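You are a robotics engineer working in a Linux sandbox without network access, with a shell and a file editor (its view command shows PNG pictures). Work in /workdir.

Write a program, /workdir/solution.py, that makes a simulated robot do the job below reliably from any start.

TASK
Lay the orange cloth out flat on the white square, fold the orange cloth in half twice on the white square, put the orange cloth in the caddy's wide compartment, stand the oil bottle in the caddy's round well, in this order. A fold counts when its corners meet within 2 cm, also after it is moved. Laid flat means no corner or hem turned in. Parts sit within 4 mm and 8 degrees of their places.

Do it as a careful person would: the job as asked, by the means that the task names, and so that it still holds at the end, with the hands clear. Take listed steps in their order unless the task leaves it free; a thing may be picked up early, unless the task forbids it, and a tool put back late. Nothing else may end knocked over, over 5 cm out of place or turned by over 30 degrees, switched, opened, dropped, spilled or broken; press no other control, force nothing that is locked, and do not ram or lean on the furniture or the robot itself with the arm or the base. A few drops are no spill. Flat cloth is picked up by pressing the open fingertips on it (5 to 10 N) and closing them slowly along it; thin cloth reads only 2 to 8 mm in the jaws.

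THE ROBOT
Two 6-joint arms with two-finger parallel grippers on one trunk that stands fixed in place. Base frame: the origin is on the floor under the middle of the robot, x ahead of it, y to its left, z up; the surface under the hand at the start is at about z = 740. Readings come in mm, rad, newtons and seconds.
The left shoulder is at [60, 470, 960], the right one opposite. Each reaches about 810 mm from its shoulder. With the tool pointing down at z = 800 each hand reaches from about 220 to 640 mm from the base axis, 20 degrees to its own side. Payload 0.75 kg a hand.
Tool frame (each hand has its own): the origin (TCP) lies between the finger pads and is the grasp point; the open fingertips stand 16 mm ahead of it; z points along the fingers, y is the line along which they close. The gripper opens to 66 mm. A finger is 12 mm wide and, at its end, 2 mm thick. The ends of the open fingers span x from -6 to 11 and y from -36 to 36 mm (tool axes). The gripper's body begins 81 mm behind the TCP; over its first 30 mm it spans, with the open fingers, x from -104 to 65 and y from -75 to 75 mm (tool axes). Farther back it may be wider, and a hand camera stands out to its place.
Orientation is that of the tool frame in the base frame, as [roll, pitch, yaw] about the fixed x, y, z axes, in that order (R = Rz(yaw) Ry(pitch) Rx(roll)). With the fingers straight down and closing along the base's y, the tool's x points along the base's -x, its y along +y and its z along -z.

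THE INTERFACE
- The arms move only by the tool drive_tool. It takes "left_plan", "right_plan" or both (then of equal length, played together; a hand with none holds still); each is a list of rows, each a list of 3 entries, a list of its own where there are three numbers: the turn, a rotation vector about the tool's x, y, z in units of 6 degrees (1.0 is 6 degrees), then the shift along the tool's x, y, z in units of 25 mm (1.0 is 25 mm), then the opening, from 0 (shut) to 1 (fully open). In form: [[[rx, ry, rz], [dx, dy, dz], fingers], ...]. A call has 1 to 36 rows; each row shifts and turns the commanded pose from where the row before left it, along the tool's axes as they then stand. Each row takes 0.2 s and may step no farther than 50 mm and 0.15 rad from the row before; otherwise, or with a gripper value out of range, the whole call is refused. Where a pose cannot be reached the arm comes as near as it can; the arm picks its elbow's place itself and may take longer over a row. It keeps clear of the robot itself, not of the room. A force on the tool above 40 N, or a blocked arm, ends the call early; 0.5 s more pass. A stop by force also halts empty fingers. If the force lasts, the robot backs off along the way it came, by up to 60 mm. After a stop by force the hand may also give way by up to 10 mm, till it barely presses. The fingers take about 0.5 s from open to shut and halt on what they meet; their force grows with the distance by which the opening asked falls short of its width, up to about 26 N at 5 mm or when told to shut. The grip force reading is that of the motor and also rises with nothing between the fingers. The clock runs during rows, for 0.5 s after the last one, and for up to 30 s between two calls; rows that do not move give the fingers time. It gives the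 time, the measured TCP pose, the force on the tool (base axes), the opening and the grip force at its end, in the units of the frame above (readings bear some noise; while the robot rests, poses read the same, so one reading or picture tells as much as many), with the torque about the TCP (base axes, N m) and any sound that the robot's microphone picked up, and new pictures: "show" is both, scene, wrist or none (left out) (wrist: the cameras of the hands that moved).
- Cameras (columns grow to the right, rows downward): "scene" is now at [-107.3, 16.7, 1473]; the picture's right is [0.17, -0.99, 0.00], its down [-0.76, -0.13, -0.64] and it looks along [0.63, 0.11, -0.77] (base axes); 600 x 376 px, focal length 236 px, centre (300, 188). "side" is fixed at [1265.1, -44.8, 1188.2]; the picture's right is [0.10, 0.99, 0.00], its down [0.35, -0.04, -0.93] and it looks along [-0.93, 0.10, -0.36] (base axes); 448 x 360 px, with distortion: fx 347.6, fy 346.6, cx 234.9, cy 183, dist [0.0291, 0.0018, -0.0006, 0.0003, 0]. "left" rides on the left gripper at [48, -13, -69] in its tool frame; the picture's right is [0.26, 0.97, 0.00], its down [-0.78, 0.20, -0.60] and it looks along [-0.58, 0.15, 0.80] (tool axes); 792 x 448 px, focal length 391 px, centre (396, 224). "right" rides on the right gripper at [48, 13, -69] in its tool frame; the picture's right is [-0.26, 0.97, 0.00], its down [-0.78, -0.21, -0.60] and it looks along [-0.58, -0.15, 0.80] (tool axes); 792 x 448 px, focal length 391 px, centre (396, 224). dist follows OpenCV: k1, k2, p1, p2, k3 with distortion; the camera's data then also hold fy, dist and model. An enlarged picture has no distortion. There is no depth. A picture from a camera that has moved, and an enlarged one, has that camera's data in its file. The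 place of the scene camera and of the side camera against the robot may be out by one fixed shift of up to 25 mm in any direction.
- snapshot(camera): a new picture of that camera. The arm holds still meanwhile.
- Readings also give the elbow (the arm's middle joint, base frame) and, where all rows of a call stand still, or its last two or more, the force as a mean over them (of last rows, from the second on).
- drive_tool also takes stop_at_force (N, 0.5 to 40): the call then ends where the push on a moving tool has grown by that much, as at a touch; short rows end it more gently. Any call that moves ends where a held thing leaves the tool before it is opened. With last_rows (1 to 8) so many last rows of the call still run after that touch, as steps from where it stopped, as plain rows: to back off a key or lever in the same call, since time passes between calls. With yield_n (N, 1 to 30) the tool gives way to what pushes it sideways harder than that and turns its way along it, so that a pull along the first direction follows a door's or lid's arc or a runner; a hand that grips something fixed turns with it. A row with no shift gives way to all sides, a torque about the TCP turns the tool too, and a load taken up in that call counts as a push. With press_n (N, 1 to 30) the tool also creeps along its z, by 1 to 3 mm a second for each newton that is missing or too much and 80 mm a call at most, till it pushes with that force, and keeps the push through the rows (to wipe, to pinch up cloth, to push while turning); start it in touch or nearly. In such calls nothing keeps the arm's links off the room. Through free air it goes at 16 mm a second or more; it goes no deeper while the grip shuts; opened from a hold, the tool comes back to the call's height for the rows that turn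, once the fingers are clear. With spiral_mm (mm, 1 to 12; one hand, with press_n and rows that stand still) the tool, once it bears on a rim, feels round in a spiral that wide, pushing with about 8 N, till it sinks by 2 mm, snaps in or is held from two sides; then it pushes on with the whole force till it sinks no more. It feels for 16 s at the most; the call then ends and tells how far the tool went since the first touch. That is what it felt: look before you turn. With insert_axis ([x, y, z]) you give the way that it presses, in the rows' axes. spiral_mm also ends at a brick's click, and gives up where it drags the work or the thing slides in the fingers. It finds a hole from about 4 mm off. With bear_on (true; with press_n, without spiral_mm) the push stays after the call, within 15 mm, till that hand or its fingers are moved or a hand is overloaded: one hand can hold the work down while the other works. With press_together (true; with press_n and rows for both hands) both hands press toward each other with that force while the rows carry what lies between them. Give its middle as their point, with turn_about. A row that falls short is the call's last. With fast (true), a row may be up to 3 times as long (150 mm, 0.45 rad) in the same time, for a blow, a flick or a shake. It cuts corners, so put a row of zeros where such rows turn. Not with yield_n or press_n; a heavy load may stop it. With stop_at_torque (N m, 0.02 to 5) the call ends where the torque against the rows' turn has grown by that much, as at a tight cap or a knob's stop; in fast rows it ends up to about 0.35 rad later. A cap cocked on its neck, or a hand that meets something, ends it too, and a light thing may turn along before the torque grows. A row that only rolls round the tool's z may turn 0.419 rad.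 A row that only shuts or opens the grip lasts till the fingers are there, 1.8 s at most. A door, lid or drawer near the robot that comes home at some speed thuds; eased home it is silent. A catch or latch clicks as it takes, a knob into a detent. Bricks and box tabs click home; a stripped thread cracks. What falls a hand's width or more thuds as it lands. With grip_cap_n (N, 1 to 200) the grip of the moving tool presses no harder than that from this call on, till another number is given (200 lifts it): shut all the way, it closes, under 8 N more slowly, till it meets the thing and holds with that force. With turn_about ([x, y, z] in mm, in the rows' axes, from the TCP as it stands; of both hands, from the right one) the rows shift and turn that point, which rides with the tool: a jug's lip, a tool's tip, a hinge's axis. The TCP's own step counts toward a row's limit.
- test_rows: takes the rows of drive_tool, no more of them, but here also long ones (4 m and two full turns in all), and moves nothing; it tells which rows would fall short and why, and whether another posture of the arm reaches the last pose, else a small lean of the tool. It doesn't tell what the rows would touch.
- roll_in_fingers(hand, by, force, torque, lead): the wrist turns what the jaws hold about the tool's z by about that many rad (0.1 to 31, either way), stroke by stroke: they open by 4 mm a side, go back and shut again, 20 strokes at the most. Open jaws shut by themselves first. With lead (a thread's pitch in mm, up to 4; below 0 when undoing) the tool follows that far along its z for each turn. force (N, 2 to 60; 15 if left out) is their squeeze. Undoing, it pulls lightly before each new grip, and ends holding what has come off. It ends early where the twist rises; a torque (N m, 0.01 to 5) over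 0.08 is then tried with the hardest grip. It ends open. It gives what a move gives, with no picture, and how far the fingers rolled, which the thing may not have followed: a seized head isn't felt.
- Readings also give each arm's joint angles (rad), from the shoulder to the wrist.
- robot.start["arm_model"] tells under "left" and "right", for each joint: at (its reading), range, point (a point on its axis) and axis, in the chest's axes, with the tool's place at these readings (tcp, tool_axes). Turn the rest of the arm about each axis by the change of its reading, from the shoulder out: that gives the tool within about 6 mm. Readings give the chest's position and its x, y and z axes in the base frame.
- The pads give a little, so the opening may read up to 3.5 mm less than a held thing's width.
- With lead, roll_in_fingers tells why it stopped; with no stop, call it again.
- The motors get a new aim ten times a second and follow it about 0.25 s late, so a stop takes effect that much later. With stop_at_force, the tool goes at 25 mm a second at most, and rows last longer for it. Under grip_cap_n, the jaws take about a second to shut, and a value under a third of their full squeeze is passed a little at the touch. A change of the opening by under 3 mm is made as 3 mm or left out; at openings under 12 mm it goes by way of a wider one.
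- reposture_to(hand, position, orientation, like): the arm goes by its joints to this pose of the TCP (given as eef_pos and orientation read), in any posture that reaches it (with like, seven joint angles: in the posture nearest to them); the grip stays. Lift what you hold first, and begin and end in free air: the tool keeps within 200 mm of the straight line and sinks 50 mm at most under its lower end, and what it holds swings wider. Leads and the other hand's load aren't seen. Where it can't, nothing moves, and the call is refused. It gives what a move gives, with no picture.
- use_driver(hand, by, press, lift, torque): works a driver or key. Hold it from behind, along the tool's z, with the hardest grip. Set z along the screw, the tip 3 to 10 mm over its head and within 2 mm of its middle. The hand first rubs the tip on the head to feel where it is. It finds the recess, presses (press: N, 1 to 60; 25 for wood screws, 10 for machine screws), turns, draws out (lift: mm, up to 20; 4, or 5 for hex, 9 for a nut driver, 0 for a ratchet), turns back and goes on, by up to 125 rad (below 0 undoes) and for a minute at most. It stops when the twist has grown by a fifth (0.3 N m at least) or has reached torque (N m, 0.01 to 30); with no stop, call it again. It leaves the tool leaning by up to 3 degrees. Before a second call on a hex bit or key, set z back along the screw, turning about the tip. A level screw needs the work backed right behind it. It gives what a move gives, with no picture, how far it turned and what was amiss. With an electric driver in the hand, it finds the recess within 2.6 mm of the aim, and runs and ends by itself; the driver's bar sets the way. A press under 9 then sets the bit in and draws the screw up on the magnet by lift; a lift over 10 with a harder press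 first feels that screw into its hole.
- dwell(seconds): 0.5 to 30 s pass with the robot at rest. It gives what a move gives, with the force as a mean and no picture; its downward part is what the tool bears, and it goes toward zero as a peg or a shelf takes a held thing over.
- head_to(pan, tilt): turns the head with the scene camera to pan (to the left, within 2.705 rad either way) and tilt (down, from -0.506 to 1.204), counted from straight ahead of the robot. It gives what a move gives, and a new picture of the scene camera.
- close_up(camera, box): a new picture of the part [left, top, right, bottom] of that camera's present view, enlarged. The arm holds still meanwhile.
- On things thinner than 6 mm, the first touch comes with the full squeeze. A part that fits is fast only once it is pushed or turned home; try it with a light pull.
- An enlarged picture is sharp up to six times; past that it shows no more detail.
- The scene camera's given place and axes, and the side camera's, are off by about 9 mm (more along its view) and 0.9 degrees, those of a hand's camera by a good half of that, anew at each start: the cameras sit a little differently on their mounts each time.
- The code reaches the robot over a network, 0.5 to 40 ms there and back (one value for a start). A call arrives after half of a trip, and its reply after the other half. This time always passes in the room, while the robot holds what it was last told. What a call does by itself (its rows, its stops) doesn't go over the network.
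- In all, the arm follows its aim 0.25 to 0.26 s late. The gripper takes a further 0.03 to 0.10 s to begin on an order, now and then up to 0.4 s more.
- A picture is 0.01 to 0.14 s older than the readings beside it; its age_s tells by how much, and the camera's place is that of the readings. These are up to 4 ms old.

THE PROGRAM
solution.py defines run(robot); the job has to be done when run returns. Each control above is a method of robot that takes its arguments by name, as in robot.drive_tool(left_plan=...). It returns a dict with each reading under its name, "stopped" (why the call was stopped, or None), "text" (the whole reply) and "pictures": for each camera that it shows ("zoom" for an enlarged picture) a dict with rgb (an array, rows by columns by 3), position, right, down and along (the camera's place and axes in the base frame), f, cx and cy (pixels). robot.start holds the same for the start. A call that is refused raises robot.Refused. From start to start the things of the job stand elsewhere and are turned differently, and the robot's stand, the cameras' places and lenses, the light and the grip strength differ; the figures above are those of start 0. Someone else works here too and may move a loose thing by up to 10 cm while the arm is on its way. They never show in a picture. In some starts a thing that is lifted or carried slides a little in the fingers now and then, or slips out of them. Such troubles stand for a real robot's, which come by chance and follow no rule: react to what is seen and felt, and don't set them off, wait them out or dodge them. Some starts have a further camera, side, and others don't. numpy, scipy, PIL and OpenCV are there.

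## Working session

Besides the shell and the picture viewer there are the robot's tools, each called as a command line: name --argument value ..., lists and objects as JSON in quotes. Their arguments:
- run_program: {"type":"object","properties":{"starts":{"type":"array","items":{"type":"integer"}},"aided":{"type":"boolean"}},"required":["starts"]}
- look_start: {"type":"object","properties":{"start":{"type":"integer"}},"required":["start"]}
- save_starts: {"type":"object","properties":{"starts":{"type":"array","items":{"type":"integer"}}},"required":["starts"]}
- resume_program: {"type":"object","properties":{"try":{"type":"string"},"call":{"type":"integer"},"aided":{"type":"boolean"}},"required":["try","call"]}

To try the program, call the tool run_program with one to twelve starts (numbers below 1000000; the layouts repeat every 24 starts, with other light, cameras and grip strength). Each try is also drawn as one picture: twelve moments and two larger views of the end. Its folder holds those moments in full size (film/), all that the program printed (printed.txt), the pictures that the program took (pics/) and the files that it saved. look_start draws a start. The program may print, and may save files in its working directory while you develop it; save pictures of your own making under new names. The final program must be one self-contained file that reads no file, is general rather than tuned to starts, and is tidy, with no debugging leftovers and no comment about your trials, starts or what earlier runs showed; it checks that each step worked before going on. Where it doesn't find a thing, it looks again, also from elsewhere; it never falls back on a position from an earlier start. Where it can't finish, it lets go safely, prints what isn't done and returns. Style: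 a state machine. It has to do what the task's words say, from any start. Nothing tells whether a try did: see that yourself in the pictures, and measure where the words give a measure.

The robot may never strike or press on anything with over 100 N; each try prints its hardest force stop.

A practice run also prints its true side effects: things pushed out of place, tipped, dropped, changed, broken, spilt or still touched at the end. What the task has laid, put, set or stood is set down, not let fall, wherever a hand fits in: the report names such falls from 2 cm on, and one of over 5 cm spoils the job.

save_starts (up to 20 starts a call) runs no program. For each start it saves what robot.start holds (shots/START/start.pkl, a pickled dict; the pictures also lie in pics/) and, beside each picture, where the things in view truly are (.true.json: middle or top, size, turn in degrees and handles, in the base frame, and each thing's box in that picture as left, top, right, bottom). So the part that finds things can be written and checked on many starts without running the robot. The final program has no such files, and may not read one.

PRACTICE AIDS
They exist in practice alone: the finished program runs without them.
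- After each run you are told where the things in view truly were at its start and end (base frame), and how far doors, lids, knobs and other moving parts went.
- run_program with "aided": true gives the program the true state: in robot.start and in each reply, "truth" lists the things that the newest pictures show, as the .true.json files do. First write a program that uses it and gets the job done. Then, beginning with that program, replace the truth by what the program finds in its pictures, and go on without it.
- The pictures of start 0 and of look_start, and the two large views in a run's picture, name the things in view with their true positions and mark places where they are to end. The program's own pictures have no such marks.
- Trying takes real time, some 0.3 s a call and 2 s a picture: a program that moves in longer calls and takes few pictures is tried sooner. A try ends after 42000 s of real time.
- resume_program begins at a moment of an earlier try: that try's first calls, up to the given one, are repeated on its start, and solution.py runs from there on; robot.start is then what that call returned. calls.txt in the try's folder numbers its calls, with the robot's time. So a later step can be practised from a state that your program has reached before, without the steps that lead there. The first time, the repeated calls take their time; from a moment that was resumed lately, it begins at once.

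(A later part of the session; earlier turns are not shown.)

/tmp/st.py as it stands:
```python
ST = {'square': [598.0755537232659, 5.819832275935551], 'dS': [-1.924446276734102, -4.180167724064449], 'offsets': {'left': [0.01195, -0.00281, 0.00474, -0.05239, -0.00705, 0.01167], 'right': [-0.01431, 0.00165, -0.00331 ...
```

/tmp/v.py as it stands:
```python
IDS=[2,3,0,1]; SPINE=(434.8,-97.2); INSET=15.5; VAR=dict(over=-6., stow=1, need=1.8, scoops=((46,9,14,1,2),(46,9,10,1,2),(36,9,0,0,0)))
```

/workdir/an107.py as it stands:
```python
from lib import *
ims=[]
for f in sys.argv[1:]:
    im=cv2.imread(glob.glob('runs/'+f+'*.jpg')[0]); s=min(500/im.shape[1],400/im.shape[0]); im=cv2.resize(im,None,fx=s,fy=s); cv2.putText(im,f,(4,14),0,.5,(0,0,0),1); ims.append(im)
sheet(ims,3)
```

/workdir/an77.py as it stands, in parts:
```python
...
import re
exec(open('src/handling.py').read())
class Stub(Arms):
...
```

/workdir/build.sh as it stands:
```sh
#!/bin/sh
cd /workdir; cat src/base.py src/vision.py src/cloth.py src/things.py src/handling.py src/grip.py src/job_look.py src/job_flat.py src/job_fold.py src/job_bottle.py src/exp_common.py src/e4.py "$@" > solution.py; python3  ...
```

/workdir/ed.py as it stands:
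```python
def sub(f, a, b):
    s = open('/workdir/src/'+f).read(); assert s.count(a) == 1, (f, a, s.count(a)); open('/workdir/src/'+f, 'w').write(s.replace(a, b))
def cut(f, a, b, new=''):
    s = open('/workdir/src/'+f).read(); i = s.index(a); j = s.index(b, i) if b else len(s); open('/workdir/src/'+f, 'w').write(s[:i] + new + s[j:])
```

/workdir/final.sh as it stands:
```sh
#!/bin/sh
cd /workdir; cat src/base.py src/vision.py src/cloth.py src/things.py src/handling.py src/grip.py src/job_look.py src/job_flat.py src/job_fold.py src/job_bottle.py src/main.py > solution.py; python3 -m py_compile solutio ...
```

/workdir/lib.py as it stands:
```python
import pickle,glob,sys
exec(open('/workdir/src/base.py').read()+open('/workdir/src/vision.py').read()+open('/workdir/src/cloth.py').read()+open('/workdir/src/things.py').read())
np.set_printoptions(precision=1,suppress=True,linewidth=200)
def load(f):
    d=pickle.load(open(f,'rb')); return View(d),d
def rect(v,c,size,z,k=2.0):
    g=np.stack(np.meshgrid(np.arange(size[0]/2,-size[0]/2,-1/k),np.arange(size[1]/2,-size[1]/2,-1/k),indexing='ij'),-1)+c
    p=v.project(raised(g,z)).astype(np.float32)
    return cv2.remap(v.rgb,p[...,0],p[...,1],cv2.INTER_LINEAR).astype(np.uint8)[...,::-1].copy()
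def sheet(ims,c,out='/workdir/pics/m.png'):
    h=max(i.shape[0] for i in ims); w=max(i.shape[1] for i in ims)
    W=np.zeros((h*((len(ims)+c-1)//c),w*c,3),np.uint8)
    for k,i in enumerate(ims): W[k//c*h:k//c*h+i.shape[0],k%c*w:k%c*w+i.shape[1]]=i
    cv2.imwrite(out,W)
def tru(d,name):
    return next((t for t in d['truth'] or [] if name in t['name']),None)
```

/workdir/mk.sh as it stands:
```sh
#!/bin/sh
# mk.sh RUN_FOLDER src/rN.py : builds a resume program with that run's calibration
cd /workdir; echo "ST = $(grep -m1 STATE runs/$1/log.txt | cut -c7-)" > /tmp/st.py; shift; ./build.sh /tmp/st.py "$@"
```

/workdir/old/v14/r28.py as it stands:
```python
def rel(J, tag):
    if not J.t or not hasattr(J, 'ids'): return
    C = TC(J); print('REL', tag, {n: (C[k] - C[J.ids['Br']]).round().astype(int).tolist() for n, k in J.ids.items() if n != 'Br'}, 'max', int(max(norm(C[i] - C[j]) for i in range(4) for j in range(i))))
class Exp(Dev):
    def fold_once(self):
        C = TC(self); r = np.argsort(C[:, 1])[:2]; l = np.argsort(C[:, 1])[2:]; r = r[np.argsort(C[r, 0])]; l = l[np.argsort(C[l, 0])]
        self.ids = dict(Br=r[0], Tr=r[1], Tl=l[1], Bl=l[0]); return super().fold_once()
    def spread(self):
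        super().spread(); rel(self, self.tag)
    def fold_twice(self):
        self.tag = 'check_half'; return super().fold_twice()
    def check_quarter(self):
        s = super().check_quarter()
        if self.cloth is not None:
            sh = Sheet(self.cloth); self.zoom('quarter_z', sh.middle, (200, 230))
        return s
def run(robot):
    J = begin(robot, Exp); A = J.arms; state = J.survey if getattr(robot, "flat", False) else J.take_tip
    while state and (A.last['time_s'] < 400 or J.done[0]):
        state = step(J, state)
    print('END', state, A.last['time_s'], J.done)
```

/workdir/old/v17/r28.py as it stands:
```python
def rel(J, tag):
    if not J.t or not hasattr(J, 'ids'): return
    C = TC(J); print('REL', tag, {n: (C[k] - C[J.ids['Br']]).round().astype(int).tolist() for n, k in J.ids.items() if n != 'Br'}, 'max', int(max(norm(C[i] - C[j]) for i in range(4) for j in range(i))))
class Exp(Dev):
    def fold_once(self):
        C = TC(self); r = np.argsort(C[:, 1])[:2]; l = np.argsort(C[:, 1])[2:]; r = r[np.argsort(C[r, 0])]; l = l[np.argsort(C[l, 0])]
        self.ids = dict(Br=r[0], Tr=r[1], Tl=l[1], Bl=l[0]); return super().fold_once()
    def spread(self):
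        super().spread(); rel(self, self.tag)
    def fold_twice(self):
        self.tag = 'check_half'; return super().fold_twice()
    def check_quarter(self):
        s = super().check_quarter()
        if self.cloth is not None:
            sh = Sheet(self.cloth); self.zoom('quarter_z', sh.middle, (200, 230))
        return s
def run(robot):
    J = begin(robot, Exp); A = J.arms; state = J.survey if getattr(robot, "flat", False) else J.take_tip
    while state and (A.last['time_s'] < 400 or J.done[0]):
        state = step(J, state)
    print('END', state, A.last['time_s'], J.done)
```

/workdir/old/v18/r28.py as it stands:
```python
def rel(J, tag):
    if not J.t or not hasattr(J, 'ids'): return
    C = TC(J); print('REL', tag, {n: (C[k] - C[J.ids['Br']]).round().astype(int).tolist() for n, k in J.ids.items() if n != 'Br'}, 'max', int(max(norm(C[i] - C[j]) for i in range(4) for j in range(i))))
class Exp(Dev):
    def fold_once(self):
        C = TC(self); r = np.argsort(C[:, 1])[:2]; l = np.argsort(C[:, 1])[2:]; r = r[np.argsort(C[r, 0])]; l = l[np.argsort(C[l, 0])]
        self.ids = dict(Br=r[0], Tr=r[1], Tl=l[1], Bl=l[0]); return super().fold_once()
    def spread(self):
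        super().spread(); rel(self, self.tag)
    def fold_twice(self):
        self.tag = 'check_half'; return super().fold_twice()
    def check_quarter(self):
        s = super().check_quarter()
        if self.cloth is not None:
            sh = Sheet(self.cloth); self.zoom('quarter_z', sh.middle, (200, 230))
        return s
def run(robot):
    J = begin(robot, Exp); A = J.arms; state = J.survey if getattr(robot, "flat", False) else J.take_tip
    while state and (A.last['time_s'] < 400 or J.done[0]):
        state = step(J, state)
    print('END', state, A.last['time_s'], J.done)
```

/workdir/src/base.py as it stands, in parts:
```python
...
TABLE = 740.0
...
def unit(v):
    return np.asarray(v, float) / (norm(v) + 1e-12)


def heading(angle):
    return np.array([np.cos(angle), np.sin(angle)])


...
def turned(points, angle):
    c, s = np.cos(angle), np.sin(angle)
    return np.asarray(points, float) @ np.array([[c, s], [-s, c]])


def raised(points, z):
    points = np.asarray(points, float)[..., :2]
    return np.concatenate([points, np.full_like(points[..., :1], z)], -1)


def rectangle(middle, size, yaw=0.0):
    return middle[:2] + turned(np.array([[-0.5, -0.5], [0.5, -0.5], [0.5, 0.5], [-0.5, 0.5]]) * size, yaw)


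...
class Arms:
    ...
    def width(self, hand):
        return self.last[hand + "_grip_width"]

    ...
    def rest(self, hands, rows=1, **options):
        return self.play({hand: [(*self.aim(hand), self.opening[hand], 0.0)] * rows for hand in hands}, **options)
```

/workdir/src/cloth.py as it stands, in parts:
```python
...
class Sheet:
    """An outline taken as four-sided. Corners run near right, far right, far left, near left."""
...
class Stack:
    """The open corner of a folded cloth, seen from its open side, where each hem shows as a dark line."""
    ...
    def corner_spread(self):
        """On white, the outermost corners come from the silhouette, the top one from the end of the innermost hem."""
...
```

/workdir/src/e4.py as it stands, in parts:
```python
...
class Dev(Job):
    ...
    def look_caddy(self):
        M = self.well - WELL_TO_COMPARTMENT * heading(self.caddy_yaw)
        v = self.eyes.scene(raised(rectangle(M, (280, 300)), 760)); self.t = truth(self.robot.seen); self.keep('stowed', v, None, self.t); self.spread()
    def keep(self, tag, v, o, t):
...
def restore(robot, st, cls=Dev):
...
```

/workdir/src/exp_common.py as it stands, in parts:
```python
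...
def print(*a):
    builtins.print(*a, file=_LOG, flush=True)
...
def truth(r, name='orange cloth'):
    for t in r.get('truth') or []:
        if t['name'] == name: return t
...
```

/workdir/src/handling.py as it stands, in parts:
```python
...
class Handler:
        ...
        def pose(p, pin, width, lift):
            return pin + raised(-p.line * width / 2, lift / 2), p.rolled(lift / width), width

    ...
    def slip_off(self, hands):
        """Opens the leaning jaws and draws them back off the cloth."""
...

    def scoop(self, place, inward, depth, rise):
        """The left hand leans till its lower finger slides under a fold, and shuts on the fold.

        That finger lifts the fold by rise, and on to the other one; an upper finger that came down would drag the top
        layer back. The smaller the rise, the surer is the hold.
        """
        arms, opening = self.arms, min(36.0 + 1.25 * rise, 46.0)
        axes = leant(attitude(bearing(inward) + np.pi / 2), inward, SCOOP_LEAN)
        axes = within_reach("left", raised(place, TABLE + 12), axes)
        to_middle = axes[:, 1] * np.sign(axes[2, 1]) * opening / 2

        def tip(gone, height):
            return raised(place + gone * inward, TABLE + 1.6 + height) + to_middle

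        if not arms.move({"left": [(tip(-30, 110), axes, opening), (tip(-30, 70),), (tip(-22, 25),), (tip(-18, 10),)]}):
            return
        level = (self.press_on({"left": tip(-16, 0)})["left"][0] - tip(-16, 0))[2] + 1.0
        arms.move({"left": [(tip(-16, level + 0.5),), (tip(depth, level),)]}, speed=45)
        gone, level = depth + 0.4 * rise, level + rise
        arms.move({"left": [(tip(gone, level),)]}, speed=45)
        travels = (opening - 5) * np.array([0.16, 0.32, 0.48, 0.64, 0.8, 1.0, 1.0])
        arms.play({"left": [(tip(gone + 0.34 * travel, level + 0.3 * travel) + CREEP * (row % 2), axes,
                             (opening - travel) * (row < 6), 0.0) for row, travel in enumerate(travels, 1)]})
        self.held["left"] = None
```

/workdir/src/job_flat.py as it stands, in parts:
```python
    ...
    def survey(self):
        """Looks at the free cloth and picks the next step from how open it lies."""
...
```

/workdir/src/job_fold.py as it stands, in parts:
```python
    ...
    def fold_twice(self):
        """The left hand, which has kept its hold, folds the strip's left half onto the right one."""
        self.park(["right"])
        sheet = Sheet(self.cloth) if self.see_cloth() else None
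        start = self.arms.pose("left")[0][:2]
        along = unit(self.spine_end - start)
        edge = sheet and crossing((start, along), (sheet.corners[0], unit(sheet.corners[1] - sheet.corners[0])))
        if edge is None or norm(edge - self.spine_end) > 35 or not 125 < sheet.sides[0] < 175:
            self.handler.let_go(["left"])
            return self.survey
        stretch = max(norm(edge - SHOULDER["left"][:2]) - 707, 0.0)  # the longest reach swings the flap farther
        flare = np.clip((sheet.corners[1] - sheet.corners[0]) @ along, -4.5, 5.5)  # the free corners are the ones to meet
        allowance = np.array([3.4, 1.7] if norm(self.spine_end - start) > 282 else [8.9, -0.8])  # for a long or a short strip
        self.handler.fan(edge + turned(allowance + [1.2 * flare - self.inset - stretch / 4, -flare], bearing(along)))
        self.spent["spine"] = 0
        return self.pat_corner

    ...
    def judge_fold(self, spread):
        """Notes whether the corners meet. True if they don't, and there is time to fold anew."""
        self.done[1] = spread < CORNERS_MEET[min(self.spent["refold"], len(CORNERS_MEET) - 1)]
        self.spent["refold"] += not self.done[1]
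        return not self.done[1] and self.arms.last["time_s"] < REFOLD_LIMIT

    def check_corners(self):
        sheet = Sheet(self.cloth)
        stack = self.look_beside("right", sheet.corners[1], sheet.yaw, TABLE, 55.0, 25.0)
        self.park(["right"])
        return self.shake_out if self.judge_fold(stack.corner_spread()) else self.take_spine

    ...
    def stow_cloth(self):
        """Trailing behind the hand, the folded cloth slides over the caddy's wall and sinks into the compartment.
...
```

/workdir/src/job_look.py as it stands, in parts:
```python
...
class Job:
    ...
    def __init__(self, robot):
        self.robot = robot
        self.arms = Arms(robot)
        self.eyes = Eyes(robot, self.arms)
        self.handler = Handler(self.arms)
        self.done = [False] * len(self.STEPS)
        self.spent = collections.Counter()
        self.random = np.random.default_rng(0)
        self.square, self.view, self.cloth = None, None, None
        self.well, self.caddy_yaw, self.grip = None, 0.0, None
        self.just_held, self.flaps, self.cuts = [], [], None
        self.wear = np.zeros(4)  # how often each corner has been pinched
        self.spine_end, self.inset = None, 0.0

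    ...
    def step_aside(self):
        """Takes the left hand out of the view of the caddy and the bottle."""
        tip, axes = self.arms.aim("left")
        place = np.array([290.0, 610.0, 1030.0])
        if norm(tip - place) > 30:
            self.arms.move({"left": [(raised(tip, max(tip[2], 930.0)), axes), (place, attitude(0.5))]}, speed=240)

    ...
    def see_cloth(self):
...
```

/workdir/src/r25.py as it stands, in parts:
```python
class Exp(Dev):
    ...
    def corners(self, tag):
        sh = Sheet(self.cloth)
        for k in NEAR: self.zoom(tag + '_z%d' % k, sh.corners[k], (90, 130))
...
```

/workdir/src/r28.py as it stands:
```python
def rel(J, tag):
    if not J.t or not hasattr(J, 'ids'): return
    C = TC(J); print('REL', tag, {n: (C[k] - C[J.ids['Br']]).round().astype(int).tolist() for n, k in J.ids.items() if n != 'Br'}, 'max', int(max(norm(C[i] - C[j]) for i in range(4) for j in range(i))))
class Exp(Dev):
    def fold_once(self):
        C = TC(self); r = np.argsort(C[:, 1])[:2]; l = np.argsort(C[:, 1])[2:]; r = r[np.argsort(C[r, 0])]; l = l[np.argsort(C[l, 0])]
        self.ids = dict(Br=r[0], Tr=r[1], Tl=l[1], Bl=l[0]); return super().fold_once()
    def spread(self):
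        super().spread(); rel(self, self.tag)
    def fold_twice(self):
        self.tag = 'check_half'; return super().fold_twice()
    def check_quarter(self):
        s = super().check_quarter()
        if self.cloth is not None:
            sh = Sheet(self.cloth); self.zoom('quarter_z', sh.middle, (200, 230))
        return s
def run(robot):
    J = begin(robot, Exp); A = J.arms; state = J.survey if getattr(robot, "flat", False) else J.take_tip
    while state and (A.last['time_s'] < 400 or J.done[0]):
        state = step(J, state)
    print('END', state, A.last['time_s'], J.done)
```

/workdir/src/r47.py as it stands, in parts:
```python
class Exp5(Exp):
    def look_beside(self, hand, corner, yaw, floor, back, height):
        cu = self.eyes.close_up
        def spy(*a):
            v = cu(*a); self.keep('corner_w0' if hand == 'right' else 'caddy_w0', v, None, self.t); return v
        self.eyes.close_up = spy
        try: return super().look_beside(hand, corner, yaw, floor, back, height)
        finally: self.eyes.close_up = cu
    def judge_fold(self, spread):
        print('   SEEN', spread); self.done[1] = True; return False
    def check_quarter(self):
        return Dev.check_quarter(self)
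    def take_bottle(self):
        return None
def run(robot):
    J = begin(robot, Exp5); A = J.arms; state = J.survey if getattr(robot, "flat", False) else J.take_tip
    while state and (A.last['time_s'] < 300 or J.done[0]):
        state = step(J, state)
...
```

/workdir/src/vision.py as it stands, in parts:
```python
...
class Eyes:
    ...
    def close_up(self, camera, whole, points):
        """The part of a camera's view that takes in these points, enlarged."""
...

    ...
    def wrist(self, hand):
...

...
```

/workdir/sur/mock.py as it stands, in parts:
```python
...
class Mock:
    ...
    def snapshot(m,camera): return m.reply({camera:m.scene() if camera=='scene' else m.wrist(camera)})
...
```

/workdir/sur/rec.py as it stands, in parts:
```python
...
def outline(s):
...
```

resume_program --try "067_start108" --call 82 --aided true

```text
start 108: the program ran to its end; ended at 169 s after 35 calls; force stops 0; side effects: none; picture: runs/068_start108/film.png
truly, at the start (base frame, mm): orange cloth middle [587.0, -316.0, 760.0], its own corners [[631.0, -327.0, 741.0], [594.0, -217.0, 741.0], [642.0, -306.0, 763.0], [489.0, -402.0, 741.0]], 22% lying open; white square top [600.0, 10.0, 740.0], turned -90.0 degrees; caddy's wide compartment top [575.0, 340.0, 746.0], turned -90.0 degrees; brown oil bottle middle [567.0, 528.0, 797.0], turned -84.0 degrees
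truly, at the end (base frame, mm): orange cloth middle [502.0, -36.0, 745.0], its own corners [[575.0, -113.0, 751.0], [577.0, -101.0, 749.0], [575.0, -102.0, 741.0], [582.0, -103.0, 752.0]], 26% lying open; white square top [600.0, 10.0, 740.0], turned -90.0 degrees; caddy's wide compartment top [575.0, 340.0, 746.0], turned -90.0 degrees; brown oil bottle middle [567.0, 528.0, 797.0], turned -84.0 degrees
```

```bash
cd /workdir; grep -E 'REL|REGRIP|regrip|fan<|put_down' runs/068_start108/log.txt | cut -c1-170; grep -m2 REL runs/067_start108/log.txt; python3 an107.py 068_start108/a0{3,4,5,6,7} 067_start108/a15
```

```text
  put_down<lay             t=136.0 | l [440.  170.9 748.5] lag[-0.1 -2.3  0.6] F[10 -7 -6] w2.7 | r [441.2 -92.4 749.7] lag[1.2 0.9 1.7] F[11 11 -4] w3.0
REL check_half {'Tr': [-6, 10, 17], 'Tl': [7, 300, 0], 'Bl': [2, 298, 0]} max 300
REGRIP (1.653994156177105, np.float64(0.22244793222048115))
  regrip<spy               t=144.0 | l [440.1 172.3 748.5] lag[ 0.  -0.9  0.5] F[-9  8  2] w2.1
  fan<fold_twice           t=150.9 | l [ 435.7 -107.9  755.2] lag[ 0.6 -0.6  0.2] F[ 3 -4  1] w1.9
REL check_quarter {'Tr': [2, 1, 8], 'Tl': [0, -11, 10], 'Bl': [7, -1, 11]} max 14
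REL check_half {'Tr': [-6, 9, 17], 'Tl': [2, 299, 0], 'Bl': [-2, 297, 0]} max 299
REL check_quarter {'Tr': [1, 3, 11], 'Tl': [-9, -27, 5], 'Bl': [-2, -15, 8]} max 32
```

View /workdir/pics/m.png

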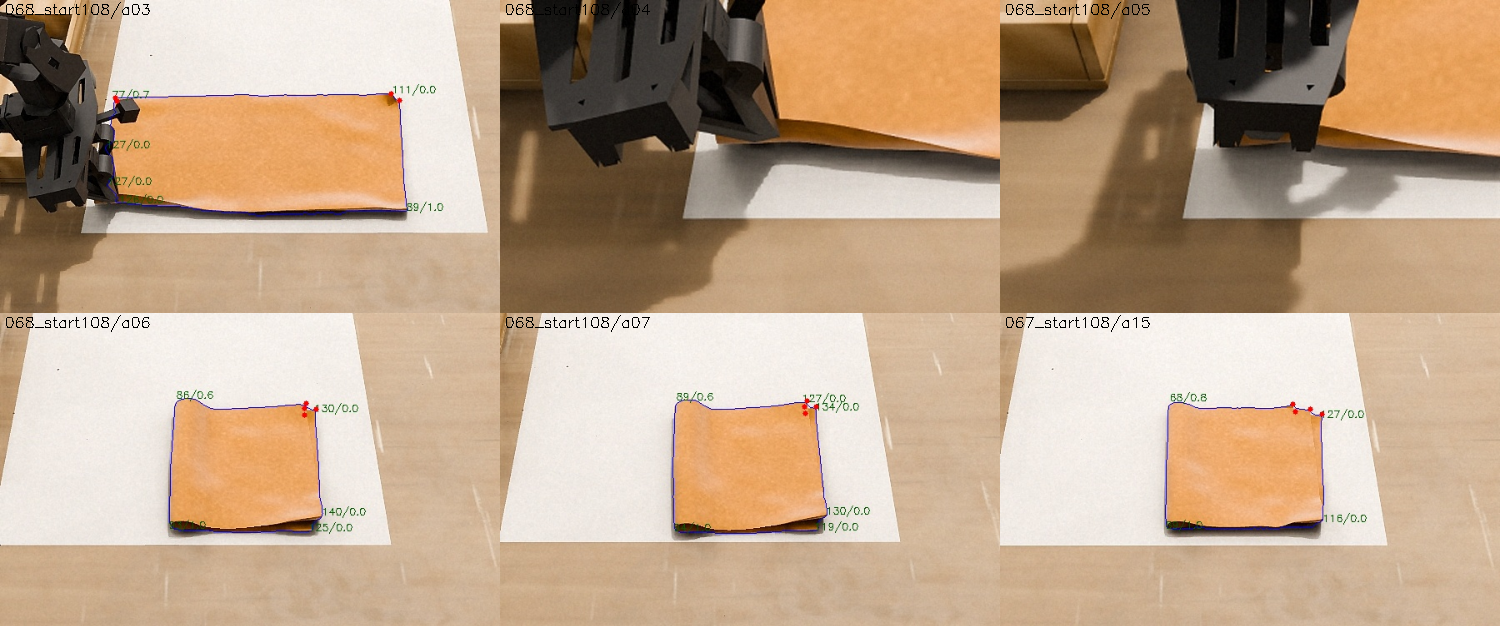

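```bash
cd /workdir; python3 - <<'E'
from ed import *
sub('handling.py','def scoop(self, place, inward, depth, rise):','def scoop(self, place, inward, depth, rise, clearance=1.0):')
sub('handling.py','- tip(-16, 0))[2] + 1.0','- tip(-16, 0))[2] + clearance')
E
cat > src/r49.py <<'E'
def run(robot):
    J = restore(robot, ST, Exp); A = J.arms; J.tag = 'check'; mv = A.move
    def spy(paths, speed=220.0, **k):
        ok = mv(paths, speed, **k)
        if speed == 45:
            A.rest(['left'], show='wrist'); v = J.eyes.wrist('left'); J.keep('scoop', J.eyes.close_up('left', v, raised(rectangle(A.pose('left')[0][:2] + [0, 8], (50, 90)), TABLE + 10)), None, None)
        return ok
    A.move = spy
    for aside, depth, rise, clear in VARIANTS:
        J.step_aside(); J.see_cloth(); c = Sheet(J.cloth).corners; along = unit(c[2] - c[3])
        J.handler.scoop(c[2:].mean(0) + aside * along, turned(along, -np.pi / 2), depth, rise, clear)
        print('SCOOP', aside, depth, rise, clear, A.width('left')); J.handler.slip_off(['left'])
    J.step_aside(); J.see_cloth()
E
echo "VARIANTS=((0,14,12,1.0),(0,14,12,-1.0),(0,14,12,-3.5))" > /tmp/v.py; ./mk.sh 067_start108 src/r28.py /tmp/v.py src/r49.py; grep -m1 '## take_spine' runs/067_start108/log.txt
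```

```text
## take_spine 170.7 call 112
```

resume_program --try "067_start108" --call 112 --aided true

```text
start 108: the program ran to its end; ended at 225 s after 44 calls; force stops 0; side effects: none; picture: runs/069_start108/film.png
truly, at the start (base frame, mm): orange cloth middle [587.0, -316.0, 760.0], its own corners [[631.0, -327.0, 741.0], [594.0, -217.0, 741.0], [642.0, -306.0, 763.0], [489.0, -402.0, 741.0]], 22% lying open; white square top [600.0, 10.0, 740.0], turned -90.0 degrees; caddy's wide compartment top [575.0, 340.0, 746.0], turned -90.0 degrees; brown oil bottle middle [567.0, 528.0, 797.0], turned -84.0 degrees
truly, at the end (base frame, mm): orange cloth middle [501.0, -44.0, 744.0], its own corners [[567.0, -132.0, 747.0], [578.0, -101.0, 752.0], [577.0, -104.0, 741.0], [574.0, -120.0, 749.0]], 28% lying open; white square top [600.0, 10.0, 740.0], turned -90.0 degrees; caddy's wide compartment top [575.0, 340.0, 746.0], turned -90.0 degrees; brown oil bottle middle [567.0, 528.0, 797.0], turned -84.0 degrees
```

```bash
cd /workdir; grep -E 'REL|SCOOP|scoop' runs/069_start108/log.txt | grep -v LOOK | cut -c1-170; python3 an107.py 069_start108/a0{2,5,8,3,6,9}
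```

```text
  spy<scoop                t=176.8 | l [501.5  32.3 768.1] lag[0.1 0.6 0.8] F[-8  6  5] w44.8
  press_on<scoop           t=178.0 | l [500.5  29.5 755.9] lag[-0.9 -0.2 -1.4] F[-1  1  9] w44.3
  spy<scoop                t=179.5 | l [501.9   1.7 757. ] lag[0.5 1.9 0.6] F[-12   9   4] w47.2
  spy<scoop                t=180.3 | l [501.9   1.4 757. ] lag[0.4 1.7 0.7] F[-11   8   4] w47.2
  spy<scoop                t=181.3 | l [502.   -4.  765.1] lag[ 0.5  1.  -3.3] F[ 2 -1 -7] w47.2
  spy<scoop                t=182.0 | l [502.1  -4.  765.9] lag[ 0.6  1.  -2.5] F[ 2 -2 -6] w47.2
  scoop<<module>           t=184.1 | l [501.8 -17.8 782.1] lag[0.3 1.2 0. ] F[-7  5  0] w1.9
SCOOP 0 14 12 1.0 1.9
  spy<scoop                t=194.1 | l [500.7  28.8 766.2] lag[-0.6  1.3 -1.1] F[-10   6   4] w46.6
  press_on<scoop           t=195.3 | l [501.3  27.5 756.3] lag[ 0.1  2.  -0.9] F[-2  2 11] w46.1
  spy<scoop                t=196.8 | l [503.   -1.8 756.4] lag[2.2 2.6 1.6] F[-12   8   5] w46.6
  spy<scoop                t=197.6 | l [502.5  -2.2 756.7] lag[1.7 2.2 1.9] F[-12   9   3] w46.6
  spy<scoop                t=198.6 | l [500.8  -8.5 763.7] lag[ 0.1  0.7 -3.1] F[ 2 -1 -7] w46.6
  spy<scoop                t=199.3 | l [501.   -8.6 764.2] lag[ 0.3  0.6 -2.7] F[ 2 -1 -8] w46.6
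  scoop<<module>           t=201.4 | l [501.4 -20.7 780.5] lag[ 0.8  2.5 -0.1] F[-5  4 -1] w8.0
SCOOP 0 14 12 -1.0 8.0
  spy<scoop                t=211.4 | l [499.1  28.  767.6] lag[-1.5  1.   0.4] F[-9  6  4] w45.0
  press_on<scoop           t=212.8 | l [499.   25.7 756.6] lag[-1.6  0.7 -0.7] F[ 3 -2  7] w46.1
  spy<scoop                t=214.3 | l [508.1   3.6 756.7] lag[7.5 8.6 4.1] F[-12  10   6] w47.0
  spy<scoop                t=215.1 | l [508.2   2.3 756.7] lag[7.6 7.3 4.1] F[-11  11   6] w47.0
  spy<scoop                t=216.1 | l [500.6  -7.8 763.6] lag[-0.   2.  -1.1] F[ 6 -4 -7] w47.0
  spy<scoop                t=216.8 | l [500.9  -8.1 764.7] lag[0.2 1.7 0. ] F[ 8 -6 -8] w47.0
  scoop<<module>           t=219.4 | l [501.1 -21.9 780.8] lag[0.5 1.9 2.5] F[-8  6  1] w3.8
SCOOP 0 14 12 -3.5 3.8
```

View /workdir/pics/m.png

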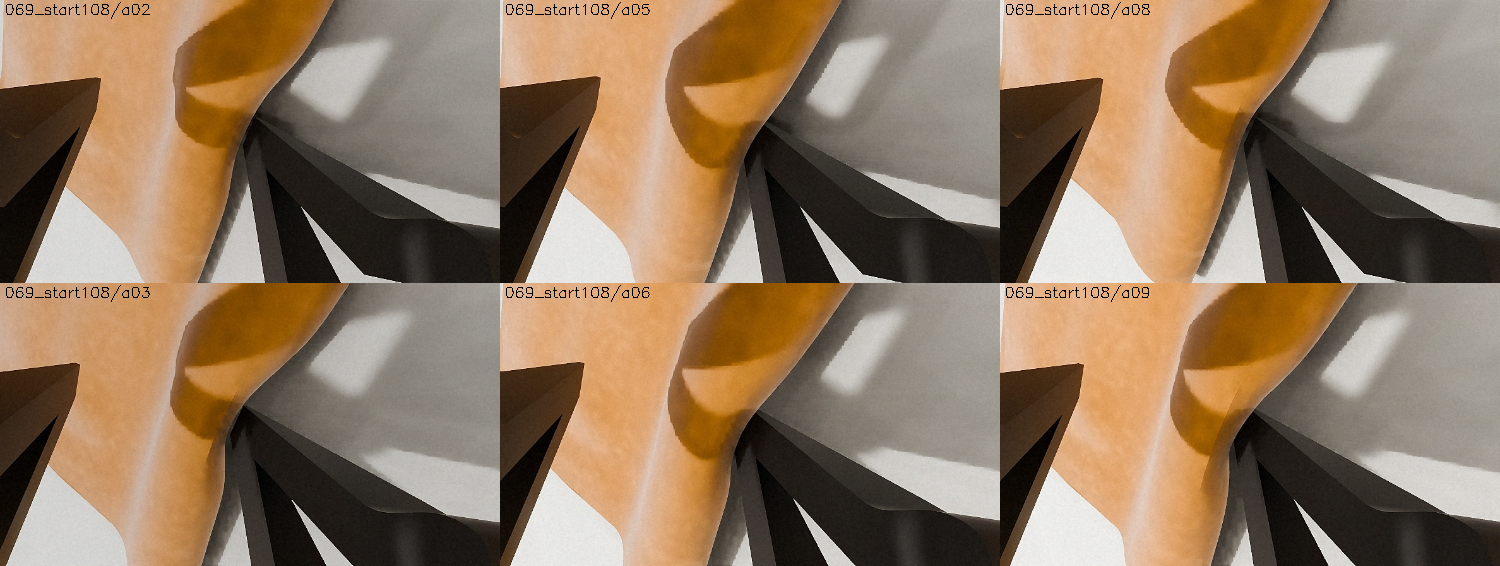

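```bash
cd /workdir && cat > src/r49.py <<'E'
def run(robot):
    J = restore(robot, ST, Exp); A = J.arms; J.tag = 'check'
    for aside, depth, rise, clear in VARIANTS:
        J.step_aside(); J.see_cloth(); c = Sheet(J.cloth).corners; along = unit(c[2] - c[3])
        J.handler.scoop(c[2:].mean(0) + aside * along, turned(along, -np.pi / 2), depth, rise, clear)
        print('SCOOP', aside, depth, rise, clear, A.width('left'))
        if A.width('left') > 3.3: break
        J.handler.slip_off(['left'])
    print(truth(robot.snapshot(camera='scene'))['own_corners'])
    J.find_caddy = lambda: True
    J.well = J.square + [101.5, 330]; J.stow_cloth(); J.step_aside(); J.look_caddy()
E
echo "VARIANTS=((0,14,12,-1.0),(0,16,12,-1.0),(0,18,11,-1))" > /tmp/v.py; ./mk.sh 067_start108 src/r28.py /tmp/v.py src/r49.py
```

```text
(no output)
```

resume_program --try "067_start108" --call 112 --aided true

```text
start 108: the program ran to its end; ended at 227 s after 35 calls; force stops 0; side effects: none; picture: runs/070_start108/film.png
truly, at the start (base frame, mm): orange cloth middle [587.0, -316.0, 760.0], its own corners [[631.0, -327.0, 741.0], [594.0, -217.0, 741.0], [642.0, -306.0, 763.0], [489.0, -402.0, 741.0]], 22% lying open; white square top [600.0, 10.0, 740.0], turned -90.0 degrees; caddy's wide compartment top [575.0, 340.0, 746.0], turned -90.0 degrees; brown oil bottle middle [567.0, 528.0, 797.0], turned -84.0 degrees
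truly, at the end (base frame, mm): orange cloth middle [498.0, -47.0, 744.0], its own corners [[569.0, -131.0, 746.0], [577.0, -100.0, 752.0], [577.0, -103.0, 741.0], [575.0, -119.0, 749.0]], 28% lying open; white square top [600.0, 10.0, 740.0], turned -90.0 degrees; caddy's wide compartment top [575.0, 340.0, 746.0], turned -90.0 degrees; brown oil bottle middle [567.0, 528.0, 797.0], turned -84.0 degrees
```

```bash
cd /workdir; grep -E 'LOOK|SCOOP|scoop|^\[' runs/070_start108/log.txt | cut -c1-170
```

```text
LOOK 1 check area 0.28 [[567, -127, 746], [577, -97, 752], [576, -100, 741], [574, -115, 749]] (0.27, 760.0) real 9
  scoop<<module>           t=176.8 | l [500.9  31.7 767.4] lag[-0.5 -0.1  0.2] F[-8  6  5] w44.8
  press_on<scoop           t=178.0 | l [500.9  29.7 755.8] lag[-0.6 -0.1 -1.5] F[-4  3 10] w44.2
  scoop<<module>           t=179.5 | l [507.7   6.8 756.8] lag[6.2 7.  2.5] F[-11  10   6] w47.2
  scoop<<module>           t=180.5 | l [501.4  -4.  766.5] lag[-0.1  1.   0.3] F[ 9 -6 -7] w47.2
  scoop<<module>           t=182.6 | l [502.3 -17.6 782.1] lag[0.8 1.3 2.2] F[-7  5  0] w1.8
SCOOP 0 14 12 -1.0 1.8
LOOK 2 check area 0.28 [[568, -131, 746], [578, -100, 752], [577, -104, 741], [575, -119, 749]] (0.27, 760.0) real 60
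  scoop<<module>           t=192.7 | l [499.   27.4 768. ] lag[1.5 2.5 0.7] F[-10   7   4] w45.3
  press_on<scoop           t=193.8 | l [498.4  25.6 755.8] lag[ 0.9  2.7 -1.5] F[-1  1  9] w44.5
  scoop<<module>           t=195.4 | l [503.9  -3.9 755.9] lag[5.7 5.2 1.6] F[-11   9   4] w45.3
  scoop<<module>           t=196.3 | l [499.3 -11.6 762.7] lag[ 0.9  2.3 -3.6] F[ 2  0 -8] w45.3
  scoop<<module>           t=198.8 | l [499.2 -26.3 779.3] lag[ 0.5  1.6 -0.7] F[ 1  0 -1] w2.9
SCOOP 0 16 12 -1.0 2.9
LOOK 3 check area 0.28 [[569, -131, 747], [578, -100, 752], [577, -103, 741], [575, -118, 749]] (0.27, 759.0) real 112
  scoop<<module>           t=208.9 | l [494.6  26.5 766.5] lag[-1.3  1.6 -0.8] F[-9  6  5] w45.8
  press_on<scoop           t=210.0 | l [495.2  24.8 756.1] lag[-0.8  1.9 -1.2] F[-3  2 11] w45.1
  scoop<<module>           t=211.6 | l [501.3  -7.2 756.4] lag[4.1 3.8 1.8] F[-11   9   4] w45.8
  scoop<<module>           t=212.5 | l [497.  -14.7 764.5] lag[-0.3  0.8 -1.1] F[ 2 -2 -7] w45.8
  scoop<<module>           t=214.5 | l [498.5 -29.  783.2] lag[0.7 0.4 3.9] F[-9  7  1] w3.0
SCOOP 0 18 11 -1 3.0
[[569.0, -131.0, 746.0], [577.0, -100.0, 752.0], [577.0, -103.0, 741.0], [575.0, -119.0, 749.0]]
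LOOK 4 stowed None [[569, -131, 746], [577, -100, 752], [577, -103, 741], [575, -119, 749]] (0.28, 760.0) real 189
```

```bash
cd /workdir; python3 - <<'E'
from ed import *
sub('handling.py','def scoop(self, place, inward, depth, rise, clearance=1.0):','def scoop(self, place, inward, depth, rise):')
sub('handling.py','- tip(-16, 0))[2] + clearance','- tip(-16, 0))[2] + 1.0')
sub('job_fold.py','''        self.spent["spine"] = 0
''','''        self.spent["spine"], self.lower_corner = 0, sheet.corners[1]
''')
sub('job_fold.py','''    def check_corners(self):
        sheet = Sheet(self.cloth)
''','''    def check_corners(self):
        """A flap that lies short shows in a close-up; one that juts out hides the rest, but has widened the outline."""
        sheet = Sheet(self.cloth)
        jut = max((self.lower_corner - sheet.corners[1]) @ heading(sheet.yaw + np.pi / 2), 0.0)
''')
sub('job_fold.py','''        return self.shake_out if self.judge_fold(stack.corner_spread()) else self.take_spine''','''        spread = max(stack.corner_spread(), np.hypot(1.5 * jut, Stack.HEIGHT))
        return self.shake_out if self.judge_fold(spread) else self.take_spine''')
sub('job_look.py','self.spine_end, self.inset = None, 0.0','self.spine_end, self.lower_corner, self.inset = None, None, 0.0')
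E
cat > an110.py <<'E'
# all survey views of runs, rectified
from lib import *
ims=[]
for D in sys.argv[1:]:
    for f in sorted(glob.glob(f'runs/{D}/v*survey.pkl'),key=lambda f:int(f.split('/v')[1].split('_')[0]))[1:]:
        v,d=load(f); im=rect(v,d['square']+[-40,-10],(480,420),741,.52); cv2.putText(im,D[9:]+'/'+f.split('/v')[1].split('_')[0],(2,12),0,.45,(255,0,0),1); ims.append(im)
sheet(ims[:35],7)
E
python3 an110.py 067_start130 067_start119 067_start162 067_start156
```

```text
(no output)
```

View /workdir/pics/m.png

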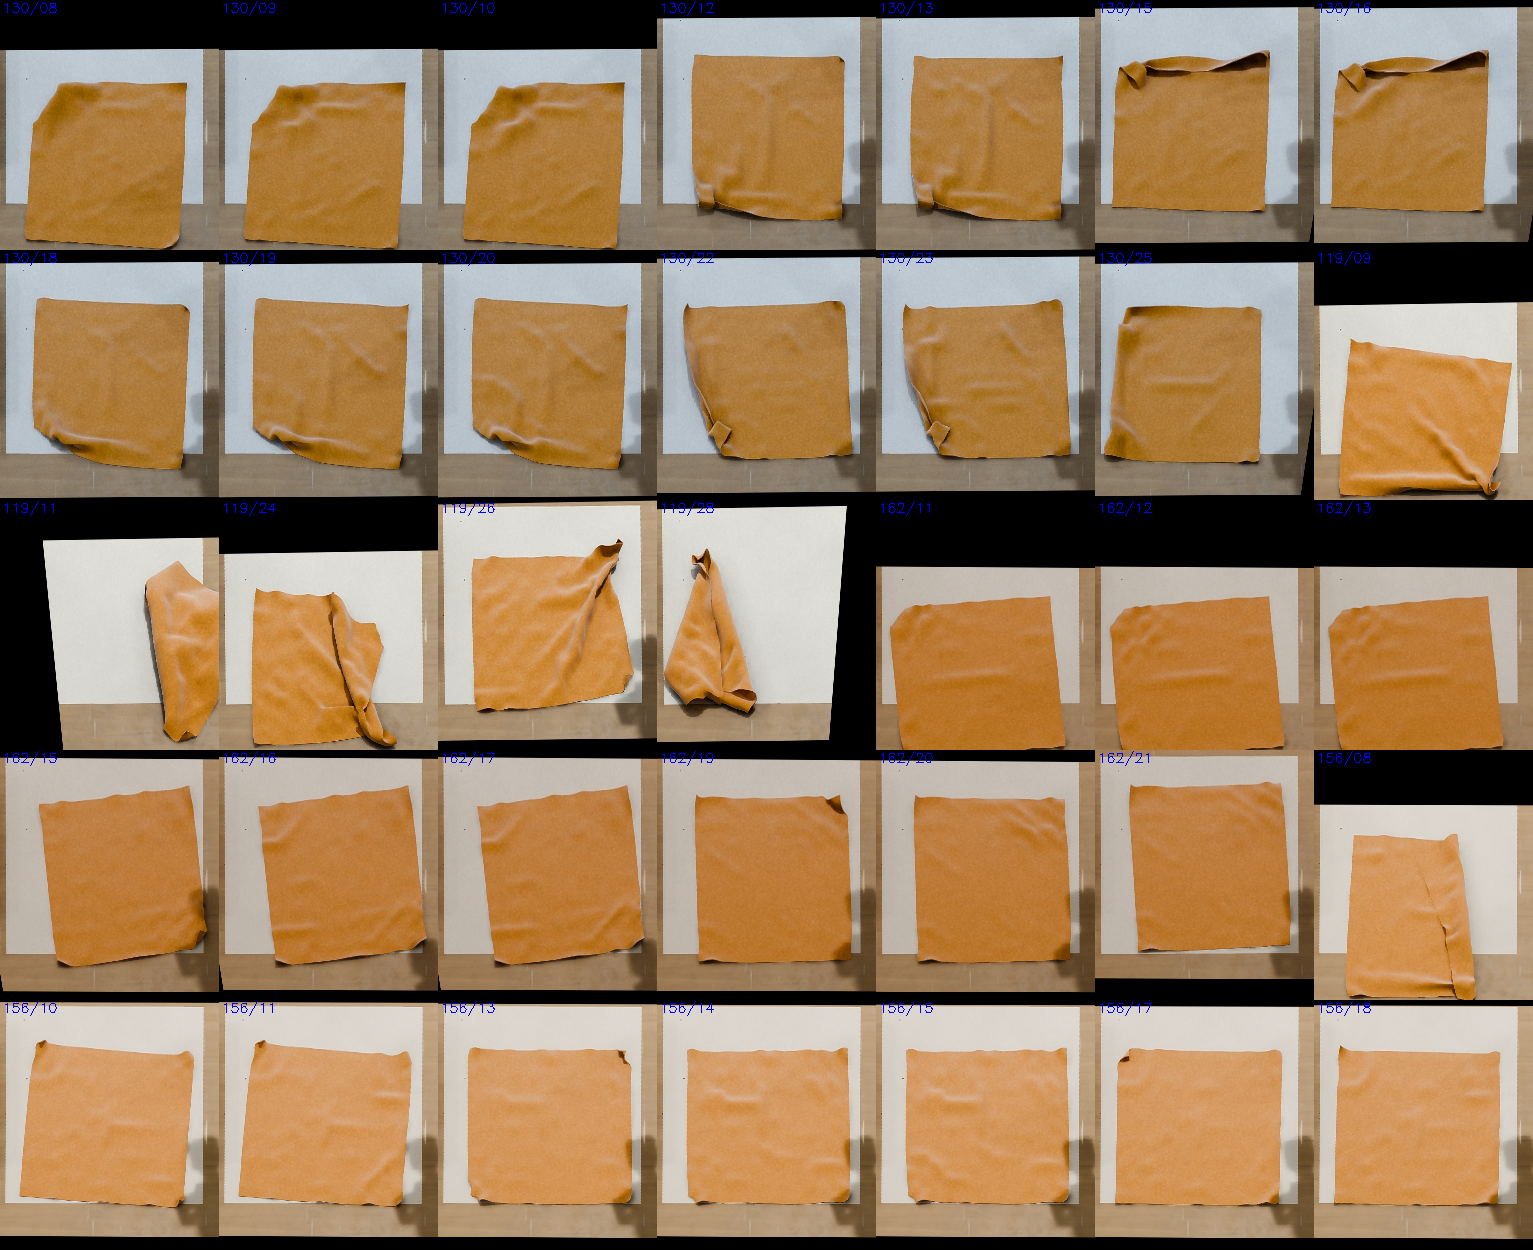

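```bash
cd /workdir && ./build.sh src/r28.py src/r47.py && timeout 280 python3 sur/mock.py 3 flat 2>&1 | tail -3; grep -c SEEN sur/out3/log.txt
```

```text
done 3 313.19999999999277 138
1
```

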